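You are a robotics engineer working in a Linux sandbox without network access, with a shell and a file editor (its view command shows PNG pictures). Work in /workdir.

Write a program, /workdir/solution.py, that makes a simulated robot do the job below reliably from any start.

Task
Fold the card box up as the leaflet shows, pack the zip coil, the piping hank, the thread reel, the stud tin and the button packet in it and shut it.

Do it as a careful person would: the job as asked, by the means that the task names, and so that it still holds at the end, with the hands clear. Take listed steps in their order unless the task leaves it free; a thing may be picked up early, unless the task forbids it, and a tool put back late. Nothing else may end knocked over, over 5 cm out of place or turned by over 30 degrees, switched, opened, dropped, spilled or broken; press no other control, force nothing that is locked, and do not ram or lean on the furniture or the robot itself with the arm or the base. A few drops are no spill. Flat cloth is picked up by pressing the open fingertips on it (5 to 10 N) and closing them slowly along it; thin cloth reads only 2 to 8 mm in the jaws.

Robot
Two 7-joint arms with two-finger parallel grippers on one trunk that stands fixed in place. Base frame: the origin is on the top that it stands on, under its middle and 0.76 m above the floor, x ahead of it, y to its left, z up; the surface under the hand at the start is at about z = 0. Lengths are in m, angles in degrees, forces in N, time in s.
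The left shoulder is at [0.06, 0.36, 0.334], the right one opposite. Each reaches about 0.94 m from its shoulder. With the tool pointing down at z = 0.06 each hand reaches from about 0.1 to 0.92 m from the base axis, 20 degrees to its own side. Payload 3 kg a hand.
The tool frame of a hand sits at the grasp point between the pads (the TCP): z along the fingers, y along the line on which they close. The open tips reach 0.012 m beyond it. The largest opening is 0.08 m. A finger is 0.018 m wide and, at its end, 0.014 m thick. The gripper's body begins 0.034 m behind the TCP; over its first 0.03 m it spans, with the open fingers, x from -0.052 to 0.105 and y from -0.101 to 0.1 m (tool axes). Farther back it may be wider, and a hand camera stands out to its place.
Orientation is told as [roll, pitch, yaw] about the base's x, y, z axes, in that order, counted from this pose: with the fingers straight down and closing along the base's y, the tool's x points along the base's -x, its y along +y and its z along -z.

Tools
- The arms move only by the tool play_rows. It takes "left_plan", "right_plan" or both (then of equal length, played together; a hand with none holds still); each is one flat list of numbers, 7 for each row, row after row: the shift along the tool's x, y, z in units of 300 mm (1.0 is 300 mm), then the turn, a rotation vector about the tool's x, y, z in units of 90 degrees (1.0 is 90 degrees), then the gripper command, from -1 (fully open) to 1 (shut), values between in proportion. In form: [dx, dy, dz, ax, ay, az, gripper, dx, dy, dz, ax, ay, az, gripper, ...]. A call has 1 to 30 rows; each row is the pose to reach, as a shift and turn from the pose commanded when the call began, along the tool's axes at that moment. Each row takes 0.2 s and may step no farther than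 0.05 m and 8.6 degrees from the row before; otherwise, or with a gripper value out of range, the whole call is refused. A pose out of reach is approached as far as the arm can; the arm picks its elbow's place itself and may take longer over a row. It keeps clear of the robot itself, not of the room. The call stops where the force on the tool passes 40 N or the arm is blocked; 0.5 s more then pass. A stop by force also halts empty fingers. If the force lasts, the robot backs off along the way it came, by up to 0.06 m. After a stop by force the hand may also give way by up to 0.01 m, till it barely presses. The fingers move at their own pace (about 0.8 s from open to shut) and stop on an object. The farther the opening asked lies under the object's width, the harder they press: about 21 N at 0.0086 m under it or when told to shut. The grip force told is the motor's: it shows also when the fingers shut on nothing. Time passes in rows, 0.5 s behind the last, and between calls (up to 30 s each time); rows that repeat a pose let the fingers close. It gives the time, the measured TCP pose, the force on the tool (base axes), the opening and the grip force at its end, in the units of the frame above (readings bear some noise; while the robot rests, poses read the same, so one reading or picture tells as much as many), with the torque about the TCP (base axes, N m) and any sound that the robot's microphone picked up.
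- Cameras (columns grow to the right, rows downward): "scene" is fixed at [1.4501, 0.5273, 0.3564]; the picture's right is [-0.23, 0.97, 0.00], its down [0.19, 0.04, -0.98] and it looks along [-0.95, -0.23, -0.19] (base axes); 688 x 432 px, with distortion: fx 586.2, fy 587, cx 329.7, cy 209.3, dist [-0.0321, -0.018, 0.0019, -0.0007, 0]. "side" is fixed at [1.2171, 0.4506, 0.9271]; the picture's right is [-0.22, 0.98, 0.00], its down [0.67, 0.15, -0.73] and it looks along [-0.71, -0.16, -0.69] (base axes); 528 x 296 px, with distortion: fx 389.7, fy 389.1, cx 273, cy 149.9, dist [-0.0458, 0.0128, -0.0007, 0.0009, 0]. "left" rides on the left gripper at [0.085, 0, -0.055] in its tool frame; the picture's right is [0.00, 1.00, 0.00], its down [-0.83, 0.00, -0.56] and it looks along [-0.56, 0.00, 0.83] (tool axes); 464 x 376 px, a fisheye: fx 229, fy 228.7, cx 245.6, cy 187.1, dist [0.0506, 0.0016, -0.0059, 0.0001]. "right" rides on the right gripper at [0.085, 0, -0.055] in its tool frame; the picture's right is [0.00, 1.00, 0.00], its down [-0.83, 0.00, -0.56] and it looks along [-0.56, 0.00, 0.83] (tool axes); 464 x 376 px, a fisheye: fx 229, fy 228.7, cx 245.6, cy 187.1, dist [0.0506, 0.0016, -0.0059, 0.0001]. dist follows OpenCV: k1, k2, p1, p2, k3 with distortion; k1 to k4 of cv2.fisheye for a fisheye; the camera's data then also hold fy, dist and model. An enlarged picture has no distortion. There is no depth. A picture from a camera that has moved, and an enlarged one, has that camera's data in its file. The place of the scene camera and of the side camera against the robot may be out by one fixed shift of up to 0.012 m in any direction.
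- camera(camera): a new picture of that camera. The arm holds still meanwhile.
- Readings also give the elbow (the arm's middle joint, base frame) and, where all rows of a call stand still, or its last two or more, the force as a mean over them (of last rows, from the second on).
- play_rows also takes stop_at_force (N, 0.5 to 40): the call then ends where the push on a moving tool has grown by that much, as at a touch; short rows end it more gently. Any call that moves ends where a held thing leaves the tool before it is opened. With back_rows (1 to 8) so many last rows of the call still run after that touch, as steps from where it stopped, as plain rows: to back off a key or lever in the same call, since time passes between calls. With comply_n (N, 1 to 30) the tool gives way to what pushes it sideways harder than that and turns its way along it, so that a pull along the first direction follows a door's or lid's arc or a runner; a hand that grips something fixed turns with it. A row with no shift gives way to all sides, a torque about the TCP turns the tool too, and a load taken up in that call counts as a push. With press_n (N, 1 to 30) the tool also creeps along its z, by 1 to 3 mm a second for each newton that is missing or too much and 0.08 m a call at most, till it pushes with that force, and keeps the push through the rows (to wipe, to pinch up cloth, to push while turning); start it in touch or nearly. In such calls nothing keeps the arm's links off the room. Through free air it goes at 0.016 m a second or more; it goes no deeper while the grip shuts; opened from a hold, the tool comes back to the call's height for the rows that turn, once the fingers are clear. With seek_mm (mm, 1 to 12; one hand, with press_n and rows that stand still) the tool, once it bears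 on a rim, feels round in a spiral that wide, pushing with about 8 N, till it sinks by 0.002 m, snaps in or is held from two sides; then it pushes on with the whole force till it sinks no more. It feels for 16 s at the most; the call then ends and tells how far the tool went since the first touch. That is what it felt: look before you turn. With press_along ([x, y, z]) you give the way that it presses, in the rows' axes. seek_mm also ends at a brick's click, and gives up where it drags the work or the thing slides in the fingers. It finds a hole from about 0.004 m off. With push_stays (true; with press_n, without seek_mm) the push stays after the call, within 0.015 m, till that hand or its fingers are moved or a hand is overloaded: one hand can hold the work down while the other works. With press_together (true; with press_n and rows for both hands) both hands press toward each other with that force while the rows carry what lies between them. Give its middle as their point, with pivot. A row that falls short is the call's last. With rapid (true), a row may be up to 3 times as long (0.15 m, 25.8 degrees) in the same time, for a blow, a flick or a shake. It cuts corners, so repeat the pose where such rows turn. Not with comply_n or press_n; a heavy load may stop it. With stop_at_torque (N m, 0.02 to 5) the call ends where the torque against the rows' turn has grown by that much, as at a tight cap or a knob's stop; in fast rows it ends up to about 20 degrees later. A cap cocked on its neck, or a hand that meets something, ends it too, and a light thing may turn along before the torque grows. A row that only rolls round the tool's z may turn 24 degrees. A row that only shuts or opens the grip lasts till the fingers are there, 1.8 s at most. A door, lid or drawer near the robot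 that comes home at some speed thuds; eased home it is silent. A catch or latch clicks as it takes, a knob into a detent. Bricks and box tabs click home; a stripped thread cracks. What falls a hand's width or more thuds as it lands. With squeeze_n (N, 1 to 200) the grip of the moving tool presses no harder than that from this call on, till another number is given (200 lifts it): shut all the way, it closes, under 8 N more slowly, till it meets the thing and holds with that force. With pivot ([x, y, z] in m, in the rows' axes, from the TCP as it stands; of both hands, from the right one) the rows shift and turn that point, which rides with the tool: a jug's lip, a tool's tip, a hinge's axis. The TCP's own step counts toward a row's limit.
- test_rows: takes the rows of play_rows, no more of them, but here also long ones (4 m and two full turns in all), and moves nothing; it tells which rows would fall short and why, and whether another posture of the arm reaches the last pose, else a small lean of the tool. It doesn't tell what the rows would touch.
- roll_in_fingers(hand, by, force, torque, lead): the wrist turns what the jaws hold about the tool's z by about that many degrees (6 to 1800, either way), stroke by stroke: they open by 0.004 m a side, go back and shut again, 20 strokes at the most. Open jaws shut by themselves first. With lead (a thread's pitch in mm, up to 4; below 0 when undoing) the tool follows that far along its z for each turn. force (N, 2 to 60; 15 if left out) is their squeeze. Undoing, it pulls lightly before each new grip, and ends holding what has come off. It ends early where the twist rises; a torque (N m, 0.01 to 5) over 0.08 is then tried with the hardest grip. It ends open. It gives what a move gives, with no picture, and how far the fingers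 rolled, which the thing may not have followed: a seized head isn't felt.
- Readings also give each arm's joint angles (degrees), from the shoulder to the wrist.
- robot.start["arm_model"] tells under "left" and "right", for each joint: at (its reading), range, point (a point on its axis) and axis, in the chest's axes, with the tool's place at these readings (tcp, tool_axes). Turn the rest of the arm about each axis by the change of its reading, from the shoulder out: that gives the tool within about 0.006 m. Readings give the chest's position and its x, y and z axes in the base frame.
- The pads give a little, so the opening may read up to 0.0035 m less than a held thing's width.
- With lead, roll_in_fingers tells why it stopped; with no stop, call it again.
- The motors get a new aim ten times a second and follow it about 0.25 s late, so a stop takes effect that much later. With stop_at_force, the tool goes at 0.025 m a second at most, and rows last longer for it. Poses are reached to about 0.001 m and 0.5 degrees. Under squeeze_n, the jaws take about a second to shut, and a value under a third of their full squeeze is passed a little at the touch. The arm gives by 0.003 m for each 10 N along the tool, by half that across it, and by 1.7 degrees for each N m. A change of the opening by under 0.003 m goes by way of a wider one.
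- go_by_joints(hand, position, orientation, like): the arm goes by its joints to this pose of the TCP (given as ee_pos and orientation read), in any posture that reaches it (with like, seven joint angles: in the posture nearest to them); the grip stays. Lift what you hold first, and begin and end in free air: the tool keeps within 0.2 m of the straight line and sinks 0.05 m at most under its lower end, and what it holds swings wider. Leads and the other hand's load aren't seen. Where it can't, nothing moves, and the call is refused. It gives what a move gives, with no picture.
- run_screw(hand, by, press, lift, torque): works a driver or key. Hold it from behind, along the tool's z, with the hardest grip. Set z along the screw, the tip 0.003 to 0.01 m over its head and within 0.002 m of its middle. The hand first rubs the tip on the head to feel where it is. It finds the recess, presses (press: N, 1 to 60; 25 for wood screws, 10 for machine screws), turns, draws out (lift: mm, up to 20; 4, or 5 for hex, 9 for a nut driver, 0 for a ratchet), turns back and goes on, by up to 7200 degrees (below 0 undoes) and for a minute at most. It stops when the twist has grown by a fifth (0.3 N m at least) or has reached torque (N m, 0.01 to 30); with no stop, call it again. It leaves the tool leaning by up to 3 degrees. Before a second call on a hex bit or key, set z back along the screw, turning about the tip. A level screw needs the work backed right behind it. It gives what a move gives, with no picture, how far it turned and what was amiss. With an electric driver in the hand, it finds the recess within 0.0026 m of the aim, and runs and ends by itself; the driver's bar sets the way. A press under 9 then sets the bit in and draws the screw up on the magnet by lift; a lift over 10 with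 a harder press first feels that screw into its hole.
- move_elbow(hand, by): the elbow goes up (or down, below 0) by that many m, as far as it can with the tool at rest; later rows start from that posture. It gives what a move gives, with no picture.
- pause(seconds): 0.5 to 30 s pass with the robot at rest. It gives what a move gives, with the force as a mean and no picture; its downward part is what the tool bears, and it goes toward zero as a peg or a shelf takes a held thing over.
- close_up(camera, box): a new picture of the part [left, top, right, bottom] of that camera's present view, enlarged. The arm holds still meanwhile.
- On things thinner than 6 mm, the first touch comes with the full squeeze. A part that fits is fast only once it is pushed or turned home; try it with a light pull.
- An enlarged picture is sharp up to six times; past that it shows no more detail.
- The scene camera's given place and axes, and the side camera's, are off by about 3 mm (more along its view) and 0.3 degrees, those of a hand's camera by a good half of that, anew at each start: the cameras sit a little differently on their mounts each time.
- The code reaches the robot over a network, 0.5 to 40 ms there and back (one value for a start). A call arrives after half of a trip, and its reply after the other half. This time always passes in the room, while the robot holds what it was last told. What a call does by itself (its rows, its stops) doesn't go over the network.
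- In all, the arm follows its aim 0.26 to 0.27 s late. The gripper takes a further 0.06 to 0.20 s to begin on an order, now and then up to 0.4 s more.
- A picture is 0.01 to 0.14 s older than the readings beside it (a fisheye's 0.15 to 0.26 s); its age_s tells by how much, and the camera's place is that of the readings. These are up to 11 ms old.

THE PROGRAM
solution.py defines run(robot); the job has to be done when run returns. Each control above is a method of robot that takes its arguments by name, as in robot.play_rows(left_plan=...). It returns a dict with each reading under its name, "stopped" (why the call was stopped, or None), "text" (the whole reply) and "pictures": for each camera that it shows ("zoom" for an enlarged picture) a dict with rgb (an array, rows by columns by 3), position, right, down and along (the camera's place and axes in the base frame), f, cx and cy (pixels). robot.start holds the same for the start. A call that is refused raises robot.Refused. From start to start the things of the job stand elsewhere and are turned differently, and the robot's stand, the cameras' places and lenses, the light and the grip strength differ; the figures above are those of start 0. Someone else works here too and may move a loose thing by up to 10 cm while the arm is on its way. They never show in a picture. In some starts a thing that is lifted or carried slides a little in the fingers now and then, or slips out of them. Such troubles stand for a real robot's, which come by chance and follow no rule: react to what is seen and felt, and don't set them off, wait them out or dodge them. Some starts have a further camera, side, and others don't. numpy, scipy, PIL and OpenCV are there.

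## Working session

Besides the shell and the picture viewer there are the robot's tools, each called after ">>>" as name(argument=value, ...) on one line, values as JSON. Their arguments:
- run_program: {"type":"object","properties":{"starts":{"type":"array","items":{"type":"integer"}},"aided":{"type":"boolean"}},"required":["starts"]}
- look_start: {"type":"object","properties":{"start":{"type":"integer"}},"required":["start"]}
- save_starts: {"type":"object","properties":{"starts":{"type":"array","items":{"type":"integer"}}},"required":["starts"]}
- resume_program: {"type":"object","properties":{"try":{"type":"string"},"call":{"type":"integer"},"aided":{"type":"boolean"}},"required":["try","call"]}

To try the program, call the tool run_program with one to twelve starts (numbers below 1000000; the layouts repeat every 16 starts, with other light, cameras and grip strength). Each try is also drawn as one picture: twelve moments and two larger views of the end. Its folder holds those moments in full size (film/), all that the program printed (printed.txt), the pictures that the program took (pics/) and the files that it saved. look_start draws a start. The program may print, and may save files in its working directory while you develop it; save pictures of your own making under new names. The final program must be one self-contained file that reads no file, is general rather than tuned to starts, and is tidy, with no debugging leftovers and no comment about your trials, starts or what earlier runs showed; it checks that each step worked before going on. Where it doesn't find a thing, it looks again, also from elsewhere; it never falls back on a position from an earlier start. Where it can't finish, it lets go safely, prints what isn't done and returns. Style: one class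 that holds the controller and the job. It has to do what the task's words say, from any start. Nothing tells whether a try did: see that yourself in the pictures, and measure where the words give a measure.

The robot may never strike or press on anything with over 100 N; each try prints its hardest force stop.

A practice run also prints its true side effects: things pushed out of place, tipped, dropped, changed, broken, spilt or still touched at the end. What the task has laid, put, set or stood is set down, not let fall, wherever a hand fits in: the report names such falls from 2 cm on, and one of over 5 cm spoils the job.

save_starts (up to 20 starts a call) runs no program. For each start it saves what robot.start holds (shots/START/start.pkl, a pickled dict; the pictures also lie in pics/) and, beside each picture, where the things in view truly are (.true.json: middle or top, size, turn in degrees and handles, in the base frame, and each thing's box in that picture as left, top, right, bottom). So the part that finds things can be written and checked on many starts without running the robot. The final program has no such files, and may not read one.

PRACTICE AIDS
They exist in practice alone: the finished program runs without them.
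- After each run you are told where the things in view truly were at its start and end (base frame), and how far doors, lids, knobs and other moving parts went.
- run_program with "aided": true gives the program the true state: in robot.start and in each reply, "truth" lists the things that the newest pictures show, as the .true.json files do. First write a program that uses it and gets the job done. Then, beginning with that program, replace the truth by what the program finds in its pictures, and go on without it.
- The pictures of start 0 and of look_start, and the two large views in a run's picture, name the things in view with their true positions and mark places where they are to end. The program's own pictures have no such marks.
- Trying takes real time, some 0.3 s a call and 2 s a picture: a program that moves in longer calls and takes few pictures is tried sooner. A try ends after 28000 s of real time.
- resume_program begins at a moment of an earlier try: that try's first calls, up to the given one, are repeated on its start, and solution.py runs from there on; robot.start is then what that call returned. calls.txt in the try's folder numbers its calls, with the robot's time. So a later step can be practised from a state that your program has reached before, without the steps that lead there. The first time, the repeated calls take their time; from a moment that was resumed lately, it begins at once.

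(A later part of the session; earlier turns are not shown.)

```bash
cd /workdir && cat src/4_motion.py
```

```text
# -------------------------------------------------------------------------------------------------------- controller

LATTICE = np.stack(np.meshgrid(np.arange(0.12, 0.47, 0.015), np.arange(0.07, 0.54, 0.015), np.arange(-186, 181, 6),
                               indexing="ij"), -1)


class BoxPacker:
    """The controller and the job. A stopped move raises InterruptedError, a step that can't be done RuntimeError."""

    def __init__(self, robot):
        self.robot = robot
        self.readings = dict(robot.start)
        self.aim = {hand: self.pose(hand) for hand in HANDS}
        self.opening = {hand: min(self.readings[f"{hand}_grip_width"], 0.08) for hand in HANDS}
        self.random = np.random.default_rng(0)
        self.busy, self.gripping, self.shunned, self.heard = [], {}, [], ""
        self.place, self.locked, self.rolls = None, False, 0
        self.angles = dict.fromkeys(PANELS, 0.0)
        self.leaflet = self.leaflet_foot = self.tray = self.table_edge = None

    # ------------------------------------------------------------------------------------------ readings and moves

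    def call(self, control, **arguments):
        reply = getattr(self.robot, control)(**arguments)
        self.readings.update(reply)
        self.heard += "".join(line for line in reply["text"].splitlines() if line.startswith("heard"))
        return reply

    def pose(self, hand):
        rotation = Rotation.from_euler("xyz", self.readings[f"{hand}_orientation"], degrees=True).as_matrix() @ DOWN
        return np.array(self.readings[f"{hand}_ee_pos"]), rotation

    def joints(self, hand):
        return np.radians(SIGNS[hand] * self.readings[f"{hand}_joint angles"] + OFFSETS)

    def force(self, hand):
        return np.array(self.readings[f"{hand}_force"])

    def on_table(self, point, rotation=np.eye(3)):
        """A pose given in the box's frame, in the base frame."""
        frame, origin = place_frame(self.place)
        return origin + frame @ point, frame @ rotation

    def play(self, hand, rows, **options):
        """Plays rows of (point, rotation, opening). Card may slip from the jaws unheeded unless they have taken it."""
        while rows:
            part, (origin, axes) = rows[:30], self.aim[hand]
            plan = [np.r_[axes.T @ (p - origin) / 0.3, Rotation.from_matrix(axes.T @ r).as_rotvec() / (np.pi / 2), 1 - w / 0.04]
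                    for p, r, w in part]
            reply = self.call("play_rows", **{f"{hand}_plan": np.concatenate(plan).tolist()}, **options)
            stop = reply["stopped"] or ("out of reach" if "out of reach" in reply["text"] else "")
            self.aim[hand], self.opening[hand], rows = part[-1][:2], part[-1][2], rows[30:]
            if stop:
                self.aim.update({h: self.pose(h) for h in HANDS if h == hand or "force" in stop})
                slip = re.search(r"row (\d+).*left the tool", stop)
                if not slip or hand in self.gripping:
                    raise InterruptedError(stop)
                rows = part[max(int(slip[1]) - 2, 0):] + rows

    def move(self, hand, *stops, step=0.04, **options):
        """Goes straight from stop to stop; each is a point or a dict of `point`, `rotation`, `opening`, `step`."""
        (point, rotation), opening, rows = self.aim[hand], self.opening[hand], []
        for stop in stops:
            stop = stop if isinstance(stop, dict) else dict(point=stop)
            goal, facing, opening = stop.get("point", point), stop.get("rotation", rotation), stop.get("opening", opening)
            spin = Rotation.from_matrix(rotation.T @ facing).as_rotvec()
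            count = max(1, int(np.ceil(max(norm(goal - point) / stop.get("step", step), np.degrees(norm(spin)) / 8))))
            rows += [(point + (goal - point) * k, rotation @ Rotation.from_rotvec(spin * k).as_matrix(), opening)
                     for k in np.arange(1, count + 1) / count]
            point, rotation = goal, facing
        self.play(hand, rows, **options)

    def grip(self, hand, opening, rows=4, **options):
        self.play(hand, [(*self.aim[hand], opening)] * rows, **options)

    def push(self, hand, way, newtons, step, ease=False):
        """Creeps along a way until the hand pushes with that force, or back if it may ease; tells whether it does."""
        for _ in range(6):
            missing = newtons + self.force(hand) @ way
            if ease and missing < -3:
                self.move(hand, self.aim[hand][0] + way * missing / 4000, step=step)
                return True
            if missing < 1.5 + 0.04 * newtons:
                return True
            self.move(hand, self.aim[hand][0] + way * np.clip(missing / 3000, 0.001, 0.0035), step=step)
        return False

    def take(self, hand, rows=5, squeeze=200):
        """Shuts the jaws and gives the width of what they hold."""
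        self.gripping[hand] = 0.08
        self.grip(hand, 0, rows, squeeze_n=squeeze)
        self.gripping[hand] = np.clip(self.readings[f"{hand}_grip_width"] + 0.009, 0.03, 0.08)
        return self.readings[f"{hand}_grip_width"]

    def release(self, hand):
        if hand in self.gripping:
            self.grip(hand, self.gripping[hand], 3, squeeze_n=200)
            del self.gripping[hand]

    def let_go(self):
        """Opens what grips and lifts the hands that are at work, the one that came last first."""
        while self.busy:
            hand = self.busy.pop()
            for aside in (0, 0, 0.02, 0.04):
                with contextlib.suppress(InterruptedError):
                    self.release(hand)
                    point = self.pose(hand)[0]
                    point += aside * unit((point - FOOT[OTHER[hand]]) * [1, 1, 0])
                    self.move(hand, dict(point=point + Z * 0.003, step=0.004), above(point))
                    break

    # -------------------------------------------------------------------------------------------------- clearances

    def room_for_spheres(self, centres, radii):
        """Clearance of spheres on a forearm or hand from the leaflet, the tray, the robot's pole and its feet."""
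        x, y, z = np.moveaxis(centres, -1, 0)
        room = np.minimum(block_distance(centres, self.leaflet) - 0.01, block_distance(centres, self.tray))
        room = np.minimum(room, np.hypot(x + 0.11 * z, y) - np.where(z < 0.16, 0.075, 0.04))
        to_foot = np.sqrt((x - FOOT["left"][0]) ** 2 + (np.abs(y) - FOOT["left"][1]) ** 2 + np.maximum(z - 0.12, 0) ** 2)
        walls = np.minimum(np.minimum(x + 0.21, 0.85 - x), np.minimum(y + 0.53, 0.85 - y))
        return (np.minimum(np.minimum(room, to_foot - 0.107), walls) - radii).min(-1)

    def room_for_arm(self, hand, spheres, blocks):
        """Clearance of an arm from the room, both shoulders and the tall parts of the box."""
        links = ARM & ~PALM
        room = np.minimum(self.room_for_spheres(spheres[..., ARM, :], RADII[ARM]), (spheres[..., links, 2] - RADII[links]).min(-1) - 0.07)
        room = np.minimum(room, sphere_gap(spheres[..., WRIST, :], RADII[WRIST], spheres[..., SHOULDER, :], RADII[SHOULDER]) + 0.006)
        shoulder = FOOT[OTHER[hand]] + np.outer((0.17, 0.25, 0.333), Z)
        room = np.minimum(room, sphere_gap(spheres[..., ARM, :], RADII[ARM], shoulder, np.full(3, 0.06)))
        for block in blocks:
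            room = np.minimum(room, (block_distance(spheres[..., links, :], block) - RADII[links]).min(-1))
        return room

    @staticmethod
    def card_blocks(place, states, least_height=0.0):
        frame, origin = place_frame(place)
        return [(frame @ r, origin + frame @ s, low, high) for state in states for r, s, low, high in raised_blocks(state).values()
                if s[2] + np.maximum(r[2] * low, r[2] * high).sum() > least_height]

    def overhang(self, places, rim):
        """How far the box's weight lies beyond a safe line inside the table's left edge."""
        s = np.sin(np.radians(places[..., 2]))
        weight = np.maximum(-0.04 * s, -0.08 * s) if rim[:, 0].min() < -0.25 else np.maximum(0.035, -0.07 * s)
        return places[..., 1] + weight + 0.035 - self.table_edge

    def supported(self, job, places):
        """Whether the spot of the box on which a job presses lies on the table."""
        return "pressed" not in job or places[..., 1] + job["pressed"] * np.sin(np.radians(places[..., 2])) < self.table_edge - 0.003

    def room_for_box(self, places, rim, leeway=0.0):
        """Clearance of the card's rim at the places. What lies flat passes under the robot's foot and pole."""
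        yaw = np.radians(places[..., 2:])
        c, s = np.cos(yaw), np.sin(yaw)
        x, y = places[..., :1] + c * rim[:, 0] - s * rim[:, 1], places[..., 1:2] + s * rim[:, 0] + c * rim[:, 1]
        ground = np.stack([x, y, 0 * x], -1)
        room = np.minimum(block_distance(ground, self.leaflet_foot), block_distance(ground + np.outer(rim[:, 2], Z), self.tray))
        up = rim[:, 2] > 0.008
        behind, aside = FOOT["left"][0] - x[..., up], y[..., up] - FOOT["left"][1]
        to_foot = np.hypot(behind - np.clip(behind, 0, 0.1), aside) - 0.078 - 0.3 * np.clip(behind, 0, 0.06)
        room[..., up] = np.minimum(room[..., up], np.minimum(to_foot, np.hypot(x[..., up], y[..., up]) - 0.055))
        return np.minimum(np.minimum(room, x + 0.22).min(-1), leeway - self.overhang(places, rim))

    # ---------------------------------------------------------------------------------------------------- postures

    def postures(self, hand, options, place, blocks, step=9.0, most=60, avoid=None):
        """Postures that carry a hand through options of a bundle: arrays of clearance, merit, option and joint path."""
        if not options["options"]:
            return None
        frame, origin = place_frame(place)
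        points, rotations = origin + options["points"] @ frame.T, frame @ options["rotations"]
        palm = points[..., None, :] + SPHERES[PALM, 1:4] @ np.swapaxes(rotations, -1, -2)
        room = np.minimum(self.room_for_spheres(palm, RADII[PALM]),
                          self.room_for_spheres(tip_spheres(points, rotations, options["width"]), 0.012)).min(1)
        if avoid is not None:
            pressed = (points[:, -1, 1] < self.table_edge - 0.015) | (options["width"] == 0.08)
            apart = sphere_gap(palm[:, -1, None, None], RADII[PALM], avoid[..., WRIST, :], RADII[WRIST]).min(2).max(1)
            room = np.where(pressed, np.minimum(room, apart), -1)
        wrist = norm(points - 0.207 * rotations[..., 2] - FOOT[hand] - 0.333 * Z).min(1)
        rank = np.minimum(room, 0.018) + options["merit"] + 0.3 * np.minimum(wrist - 0.3, 0)
        chosen = [i for i in np.argsort(-rank) if room[i] > -0.003 and wrist[i] > 0.19][:most]
        if not chosen:
            return None
        joints, index = solve_arm(hand, points[chosen, 0], rotations[chosen, 0], step)
        index, (low, high) = np.array(chosen)[index], LIMITS[hand]
        clear, path = np.minimum(room[index], 0.018), np.zeros((len(index), 0, 7))
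        for k in range(points.shape[1]):
            if not len(index):
                return None
            if k:
                joints, miss = follow(hand, joints, points[index, k], rotations[index, k])
                clear = np.where(miss > 0.003, -1, clear)
            slack = np.minimum(joints - low, high - joints)
            slack[:, 3] = np.minimum(2 * slack[:, 3], -0.6 - joints[:, 3])
            clear = np.minimum(clear, np.minimum(0.15 * (slack.min(1) - 0.06), self.room_for_arm(hand, arm_spheres(hand, joints), blocks)))
            path, good = np.concatenate([path, joints[:, None]], 1), clear > -0.003
            joints, index, clear, path = joints[good], index[good], clear[good], path[good]
        if not len(index):
            return None
        start = path[:, 0]
        merit = (options["merit"][index] - 0.004 * start[:, 2] ** 2 - 0.002 * np.abs(start[:, 4]) - 0.008 * (np.abs(start[:, 1]) < 0.1)
                 - 0.001 * np.abs(start - self.joints(hand)).sum(1) + self.random.normal(0, 0.0005, len(index)))
        for posture in (q for name, q in self.shunned if name == hand):
            merit -= 0.02 * (np.abs(start - posture).max(1) < 0.3)
        return clear, merit, index, path

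    def plan_hand(self, hand, work, hold, place, job):
        """The best postures for `hand` to do the work while the other one holds, or keeps away if `hold` is None."""
        other, states = OTHER[hand], job["states"]
        blocks = self.card_blocks(place, states, 0.075)
        found = self.postures(hand, work, place, [] if job.get("moves with the lid") else blocks)
        if found is None:
            return None
        clear, merit, index, path = found
        best = []
        for i in np.argsort(-clear - merit):
            if len(best) < 10 and all(np.abs(path[i, 0] - path[j, 0]).max() > 0.45 for j in best):
                best.append(i)
        spheres = arm_spheres(hand, path[best])
        if hold is None:
            idle = np.vstack([self.joints(other), PARKED[other]])
            room = np.minimum(self.room_in_passing(other, idle, self.card_blocks(place, states)) + 0.01, 0.018)
            partner = room, np.r_[0.006, 0, 0, 0], None, idle[:, None]
        else:
            partner = self.postures(other, hold, place, blocks, 15.0, 36, spheres)
            if partner is None:
                return None
        partner_spheres, plan = arm_spheres(other, partner[3][:, -1]), None
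        for i, poses in zip(best, spheres):
            both, alive = np.minimum(partner[0], clear[i]), np.arange(len(partner[0]))
            for pose in poses[::-1]:
                alive = alive[both[alive] + merit[i] + partner[1][alive] > (plan["score"] if plan else -0.1)]
                if len(alive):
                    both[alive] = np.minimum(both[alive], sphere_gap(partner_spheres[alive], RADII, pose, RADII))
            score = both[alive] + merit[i] + partner[1][alive] + 5 * np.minimum(both[alive], 0)
            if len(alive) and (plan is None or score.max() > plan["score"]):
                j = alive[score.argmax()]
                plan = dict(score=score.max(), clear=both[j], hand=hand, work=work["options"][index[i]],
                            hold=hold and hold["options"][partner[2][j]], postures={hand: path[i, 0], other: partner[3][j, 0]})
        return plan

    def plan_job(self, job, place):
        if not self.supported(job, place):
            return None
        plans = [self.plan_hand(hand, work, hold, place, job)
                 for work, hold in job["pairs"] for hand in job.get("hands", HANDS)]
        plan = max((p for p in plans if p and p["clear"] > 0), key=lambda p: p["score"], default=None)
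        return plan if plan and ("needs" not in job or job["needs"](place)) else None

    def plan_alone(self, options, width=0.0, hands=HANDS, place=None):
        """The best way for one hand to follow one of the options, which are given in the base frame."""
        place = self.place if place is None else place
< truncated lines 252-264 >
...(4, 0.016)]
        room = np.minimum(room, np.minimum(self.room_for_spheres(tips, 0.016), (centres[..., 2] - radii).min(-1) - 0.045))
        for block in blocks:
            room = np.minimum(room, (block_distance(centres, block) - radii).min(-1) - 0.01)
        return room

    def wish(self, hand, joints, target):
        """A posture worth trying next: the hand shifted, the arm parked, or something on the way to the target."""
        kind, noise = self.random.integers(6), self.random.normal(0, 1, 7)
        if kind < 2:
            tool = joint_frames(hand, joints[None])[:, 7]
            joints = follow(hand, joints[None], tool[:, :3, 3] + 0.08 * noise[:3] + 0.1 * kind * Z, tool[:, :3, :3])[0][0]
        elif kind == 2:
            joints = np.r_[PARKED[hand][self.random.integers(len(PARKED[hand]))][:6], (joints[6] + target[6]) / 2]
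        else:
            joints = joints + (target - joints) * self.random.uniform(0, 1.2) + 0.2 * (kind - 3) * noise
        return np.clip(joints, LIMITS[hand][0] + 0.1, LIMITS[hand][1] - 0.1)

    def route(self, goal, direct):
        """Pairs of postures that lead to a goal with one arm moving at a time, found by growing a tree from either end."""
        ends, blocks = np.array([[self.joints(hand) for hand in HANDS], goal]), self.card_blocks(self.place, [self.angles])
        rooms = np.array([[self.room_in_passing(HANDS[i], end[i:i + 1], blocks, end[1 - i])[0] for i in (0, 1)] for end in ends])

        def advance(pair, i, posture):
            line = np.linspace(pair[i], posture, int(np.abs(posture - pair[i]).max() / 0.06) + 2)
            need = (rooms[:, i] + 0.03 * np.abs(line[:, None] - ends[:, i]).max(2)).min(1) - 0.003
            free = self.room_in_passing(HANDS[i], line, blocks, pair[1 - i]) > np.minimum(need, 0.012)
            moved = pair.copy()
            moved[i] = line[-1 if free.all() else max(free.argmin() - 2, 0)]
            return moved

        def join(a, b):
            for i in (0, 1):
                middle = advance(a, i, b[i])
                if (middle[i] == b[i]).all() and (advance(middle, 1 - i, b[1 - i]) == b).all():
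                    return [middle, b]
            return None

        trees, path = [[[end]] for end in ends], [*ends] if direct and join(*ends) else None
        for attempt in range(1200 * (rooms[1].min() > -0.01)):
            if path:
                break
            grown, met, i = trees[attempt % 2], trees[1 - attempt % 2], self.random.integers(2)
            branch = grown[int(len(grown) * self.random.uniform() ** 0.6)] if attempt % 10 > 1 else grown[0]
            node = advance(branch[-1], i, self.wish(HANDS[i], branch[-1][i], met[0][0][i]))
            if np.abs(node - branch[-1]).max() > 0.15 and abs(node[i, 1]) > 0.1:
                grown.append(branch + [node])
                for nearest in [min(met, key=lambda b: np.abs(b[-1] - node).sum()), met[self.random.integers(len(met))]]:
                    if not path and join(*(node, nearest[-1])[::-1 if attempt % 2 else 1]):
                        path = (grown[-1] + nearest[::-1])[::-1 if attempt % 2 else 1]
        route, at = path and [path[0]], 0
        while path and at < len(path) - 1:
            for k in range(len(path) - 1 if direct or at else 1, at, -1):
                steps = join(path[at], path[k])
                if steps:
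                    break
            route, at = route + (steps or [path[k]]), k
        return route

    @staticmethod
    def legs(hand, start, goal):
        """Splits a move by joints so that the tool keeps near a straight line in each leg."""
        for count in itertools.count(1):
            track = joint_frames(hand, np.linspace(start, goal, 8 * count + 1))[:, 7, :3, 3]
            parts = [track[8 * i:8 * i + 9] for i in range(count)]
            if all(norm(p - np.linspace(p[0], p[-1], 9)).max() < 0.12 and p[:, 2].min() > p[[0, -1], 2].min() - 0.03 for p in parts):
                break
        choices = [[start + (goal - start) * (i + d) / count for d in (0, -0.15, 0.15, -0.3, 0.3)] for i in range(1, count)]
        return [next((q for q in c if abs(q[1]) > 0.1), c[0]) for c in choices] + [goal]

    def travel(self, hand, start, goal):
        """Moves one arm by its joints and tells whether it kept to the way."""
        for posture in self.legs(hand, start, goal):
            tool = joint_frames(hand, posture)[7]
            try:
                reply = self.call("go_by_joints", hand=hand, position=tool[:3, 3].tolist(),
                                  orientation=Rotation.from_matrix(tool[:3, :3] @ DOWN).as_euler("xyz", degrees=True).tolist(),
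                                  like=(SIGNS[hand] * (np.degrees(posture) - OFFSETS)).tolist())
            except self.robot.Refused:
                return False
            self.aim[hand] = self.pose(hand) if reply["stopped"] else (tool[:3, 3], tool[:3, :3])
            if reply["stopped"] or np.abs(self.joints(hand) - posture).max() > 0.25:
                return False
        return True

    def take_postures(self, goals):
        """Brings both arms to their postures; where one refuses or strays, a new route is found from there."""
        for attempt in range(4):
            route = self.route([goals[hand] for hand in HANDS], attempt == 0)
            if route is None:
                break
            if all(self.travel(hand, a[i], b[i]) for a, b in zip(route, route[1:]) for i, hand in enumerate(HANDS)
                   if np.abs(b[i] - a[i]).max() > 0.01):
                return True
        self.shunned += list(goals.items())
        return False

    def hover(self, hands, spot, height, yaws=range(0, 360, 30)):
        """Brings one of the hands to look down on a spot of the table; gives that hand, or None."""
        shifts = [np.zeros(3)] + [turn(Z, a) @ X * r for a in range(0, 360, 60) for r in (0.06, 0.12)]
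        options = [option([(np.r_[spot[:2], height - 0.03] + shift, turn(Z, yaw) @ DOWN)],
                          -0.1 * norm(shift) - 0.1 * max(shift @ turn(Z, yaw)[:, 0], 0)) for yaw in yaws for shift in shifts]
        plan = self.plan_alone(options, 0.08, hands)
        return plan["hand"] if plan and self.take_postures(plan["postures"]) else None

    # --------------------------------------------------------------------------------------------- placing the box

    def box_ways(self):
        """The cost of sliding the box to each place of the lattice, and a function that gives the way there."""
        rim, nodes = card_rim(self.angles), LATTICE.reshape(-1, 3)
        leeway = max(self.overhang(self.place, rim) + 0.006, 0)
        room = np.concatenate([self.room_for_box(part, rim, leeway) for part in np.array_split(nodes, 20)])
        least = min(self.room_for_box(self.place, rim, leeway) - 0.004, 0.002)
        toll = np.where(room > least, 1 + 300 * np.maximum(0.012 - room, 0), np.inf)
        grid, links = np.arange(len(nodes)).reshape(LATTICE.shape[:3]), []
        for step in [s for s in itertools.product((-1, 0, 1), repeat=3) if s > (0, 0, 0)]:
            a, b = (grid[tuple(slice(max(k * d, 0), n + min(k * d, 0)) for d, n in zip(step, grid.shape))].ravel() for k in (1, -1))
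            cost = place_span(nodes[a], nodes[b]) * (toll[a] + toll[b]) / 2
            links.append(np.c_[a, b, cost][np.isfinite(cost)])
        near = np.flatnonzero((place_span(nodes, self.place) < 0.03) & np.isfinite(toll))
        links.append(np.c_[np.full(len(near), len(nodes)), near, (place_span(nodes[near], self.place) + 1e-6) * toll[near]])
        a, b, cost = np.vstack(links).T
        graph = sparse.csr_matrix((cost, (a.astype(int), b.astype(int))), shape=(len(nodes) + 1,) * 2)
        costs, previous = dijkstra(graph, directed=False, indices=len(nodes), return_predecessors=True)

        def way_to(node):
            way = []
            while node != len(nodes):
                way, node = [nodes[node]] + way, previous[node]
            way, kept = np.array([self.place] + way), [0]
            rooms = np.minimum(self.room_for_box(way, rim, leeway), 0.011) - 0.001
            while kept[-1] < len(way) - 1:
                at = kept[-1]
                kept.append(next(k for k in range(len(way) - 1, at, -1) if k == at + 1 or (
                    self.room_for_box(place_line(way[at], way[k], 0.012), rim, leeway) > np.interp(
                        np.linspace(at, k, len(place_line(way[at], way[k], 0.012))), np.arange(len(way)), rooms)).all()))
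            return np.vstack([way[:1]] + [place_line(way[a], way[b], 0.03)[1:] for a, b in zip(kept, kept[1:])])

        return costs[:-1], way_to

    def ease(self, job, places):
        """A quick guess at how well the arms can do a job at the places."""
        pairs = [(work, hold) for work, hold in job["pairs"] if work["options"] and (hold is None or hold["options"])]
        if not pairs:
            return np.zeros(len(places))
        work, hold = pairs[len(pairs) // 2]
        spots = [b["points"][:, 1:, :2].mean(0) for b in (work, hold or work)]
        yaw = np.radians(places[:, 2:])
        spots = [np.stack([places[:, :1] + np.cos(yaw) * s[:, 0] - np.sin(yaw) * s[:, 1],
                           places[:, 1:2] + np.sin(yaw) * s[:, 0] + np.cos(yaw) * s[:, 1], 0 * yaw * s[:, 0]], -1) for s in spots]
        to_foot = [norm(s - FOOT["left"]).min(1) for s in spots]
        free = sum(np.minimum(block_distance(s, self.leaflet_foot).min(1), 0.1) for s in spots)
        leftwards = (spots[0].mean(1) - spots[1].mean(1)) @ (0.5, 0.85, 0)
        return 0.5 * free + np.max([np.minimum(to_foot[a], 0.32) + np.minimum(to_foot[1 - a], 0.22) + 0.25 * s * leftwards
                                    for a, s in ((0, 1), (1, -1))], 0)

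    def find_place(self, job, rim, ahead):
        """The way to a place where the job, and if possible the jobs ahead, can be done with room to spare."""
        costs, way_to = self.box_ways()
        low, high = job.get("yaws", (-999, 999))
        places = LATTICE.reshape(-1, 3)
        nodes = np.flatnonzero(np.isfinite(costs) & (places[:, 2] > low) & (places[:, 2] < high) & self.supported(job, places + 0.004 * Y))
        room = np.concatenate([self.room_for_box(part, rim) for part in np.array_split(places[nodes], 20)])
        nodes, room = nodes[room > 0.007], room[room > 0.007]
        places = places[nodes]
        promise = self.ease(job, places) + sum(0.5 * self.ease(j, places) for j in ahead) + np.minimum(room, 0.025) - 0.12 * costs[nodes]
        best, best_worth = None, 0.0
        for attempt in range(min(90, len(places))):
            i = promise.argmax()
            span = place_span(places, places[i])
            promise -= np.where(span < 0.03, 1, 0.02 * np.exp(-span / 0.08))
            plan = self.plan_job(job, places[i])
            worth = plan and min(plan["clear"], room[i], 0.012) * (1 + sum(
                j.get("yaws", (-999,))[0] < places[i, 2] and self.plan_job(j, places[i]) is not None for j in ahead))
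            if plan and worth > best_worth:
                best, best_worth = nodes[i], worth
            if best_worth >= np.interp(attempt, [0, 12, 30, 60], [0.011 * (1 + len(ahead)), 0.011, 0.008, 0.004]):
                break
        return None if best is None else way_to(best)

    def slide_box(self, way):
        """Slides the box along a way, in as many grips as that takes."""
        for _ in range(4):
            grips = grip_options(self.angles)
            for count in sorted({len(way), 2 * len(way) // 3 + 1, len(way) // 3 + 1, 3, 2} & set(range(2, len(way) + 1)))[::-1]:
                frames = [place_frame(place) for place in way[:count]]
                plan = self.plan_alone([option([(o + f @ g["pose"][0], f @ g["pose"][1]) for f, o in frames], g["merit"], grip=g)
                                        for g in grips], 0.04)
                if plan:
                    break
            else:
                break
            if not self.take_postures(plan["postures"]):
                continue
            if not self.confirm_place():
                break
            with contextlib.suppress(InterruptedError):
                self.drag(plan["hand"], plan["work"]["grip"], way[1:count])
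            self.let_go()
            self.locate_box()
            if count == len(way) or place_span(self.place, way[count - 1]) > 0.03:
                break
            way = np.vstack([self.place, way[count:]])

    def drag(self, hand, grip, places):
        point, rotation = self.on_table(*grip["pose"])
        self.busy.append(hand)
        self.move(hand, dict(point=above(point), rotation=rotation, opening=grip["width"]), squeeze_n=200)
        if grip["panel"] == "floor":
            self.move(hand, point + Z * 0.012, dict(point=point + Z * 0.001, step=0.004), dict(point=point - Z * 0.002, step=0.001))
            self.push(hand, -Z, 6, 0.001)
            self.gripping[hand] = 0.08
            self.grip(hand, SLOT_SPAN - 0.008, 6, squeeze_n=12)
            held = abs(self.readings[f"{hand}_grip_width"] - SLOT_SPAN) < 0.003
        else:
            self.move(hand, point, step=0.02)
            held = self.take(hand, squeeze=15) > 0.001
        if held and len(places):
            sunk = self.aim[hand][0] - point
            try:
                self.move(hand, *[dict(point=o + f @ grip["pose"][0] + sunk, rotation=f @ grip["pose"][1])
                                  for f, o in map(place_frame, places)], step=0.014)
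            finally:
                point, rotation = self.pose(hand)
                frame = rotation @ grip["pose"][1].T
                yaw = np.degrees(np.arctan2(frame[1, 0], frame[0, 0]))
                self.place = np.r_[(point - frame @ grip["pose"][0])[:2], (yaw - places[-1, 2] + 180) % 360 - 180 + places[-1, 2]]

    def stage(self, make_job, ahead=(), arms=True):
        """Brings the box and both arms to where a job can be done, and gives the plan for it."""
        for attempt in range(8):
            job = make_job()
            rim = np.unique(np.vstack([card_rim(state) for state in job["states"] + [self.angles]]).round(4), axis=0)
            low, high = job.get("yaws", (-999, 999))
            fits = self.room_for_box(self.place, rim) > 0.001 and low - 10 < self.place[2] < high + 10
            plan = self.plan_job(job, self.place) if fits else None
            if plan is None or plan["clear"] < (0.005 if attempt == 0 else 0.001):
                way = self.find_place(job, rim, [make() for make in ahead] if attempt == 0 else [])
                if way is None and plan is None:
                    break
                if way is not None:
                    self.slide_box(way)
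                    if place_span(self.place, way[0]) > 0.003:
                        continue
            if plan and (not arms or self.take_postures(plan["postures"]) and self.confirm_place()):
                return plan
        raise RuntimeError("no place was found at which both hands reach the box")
```

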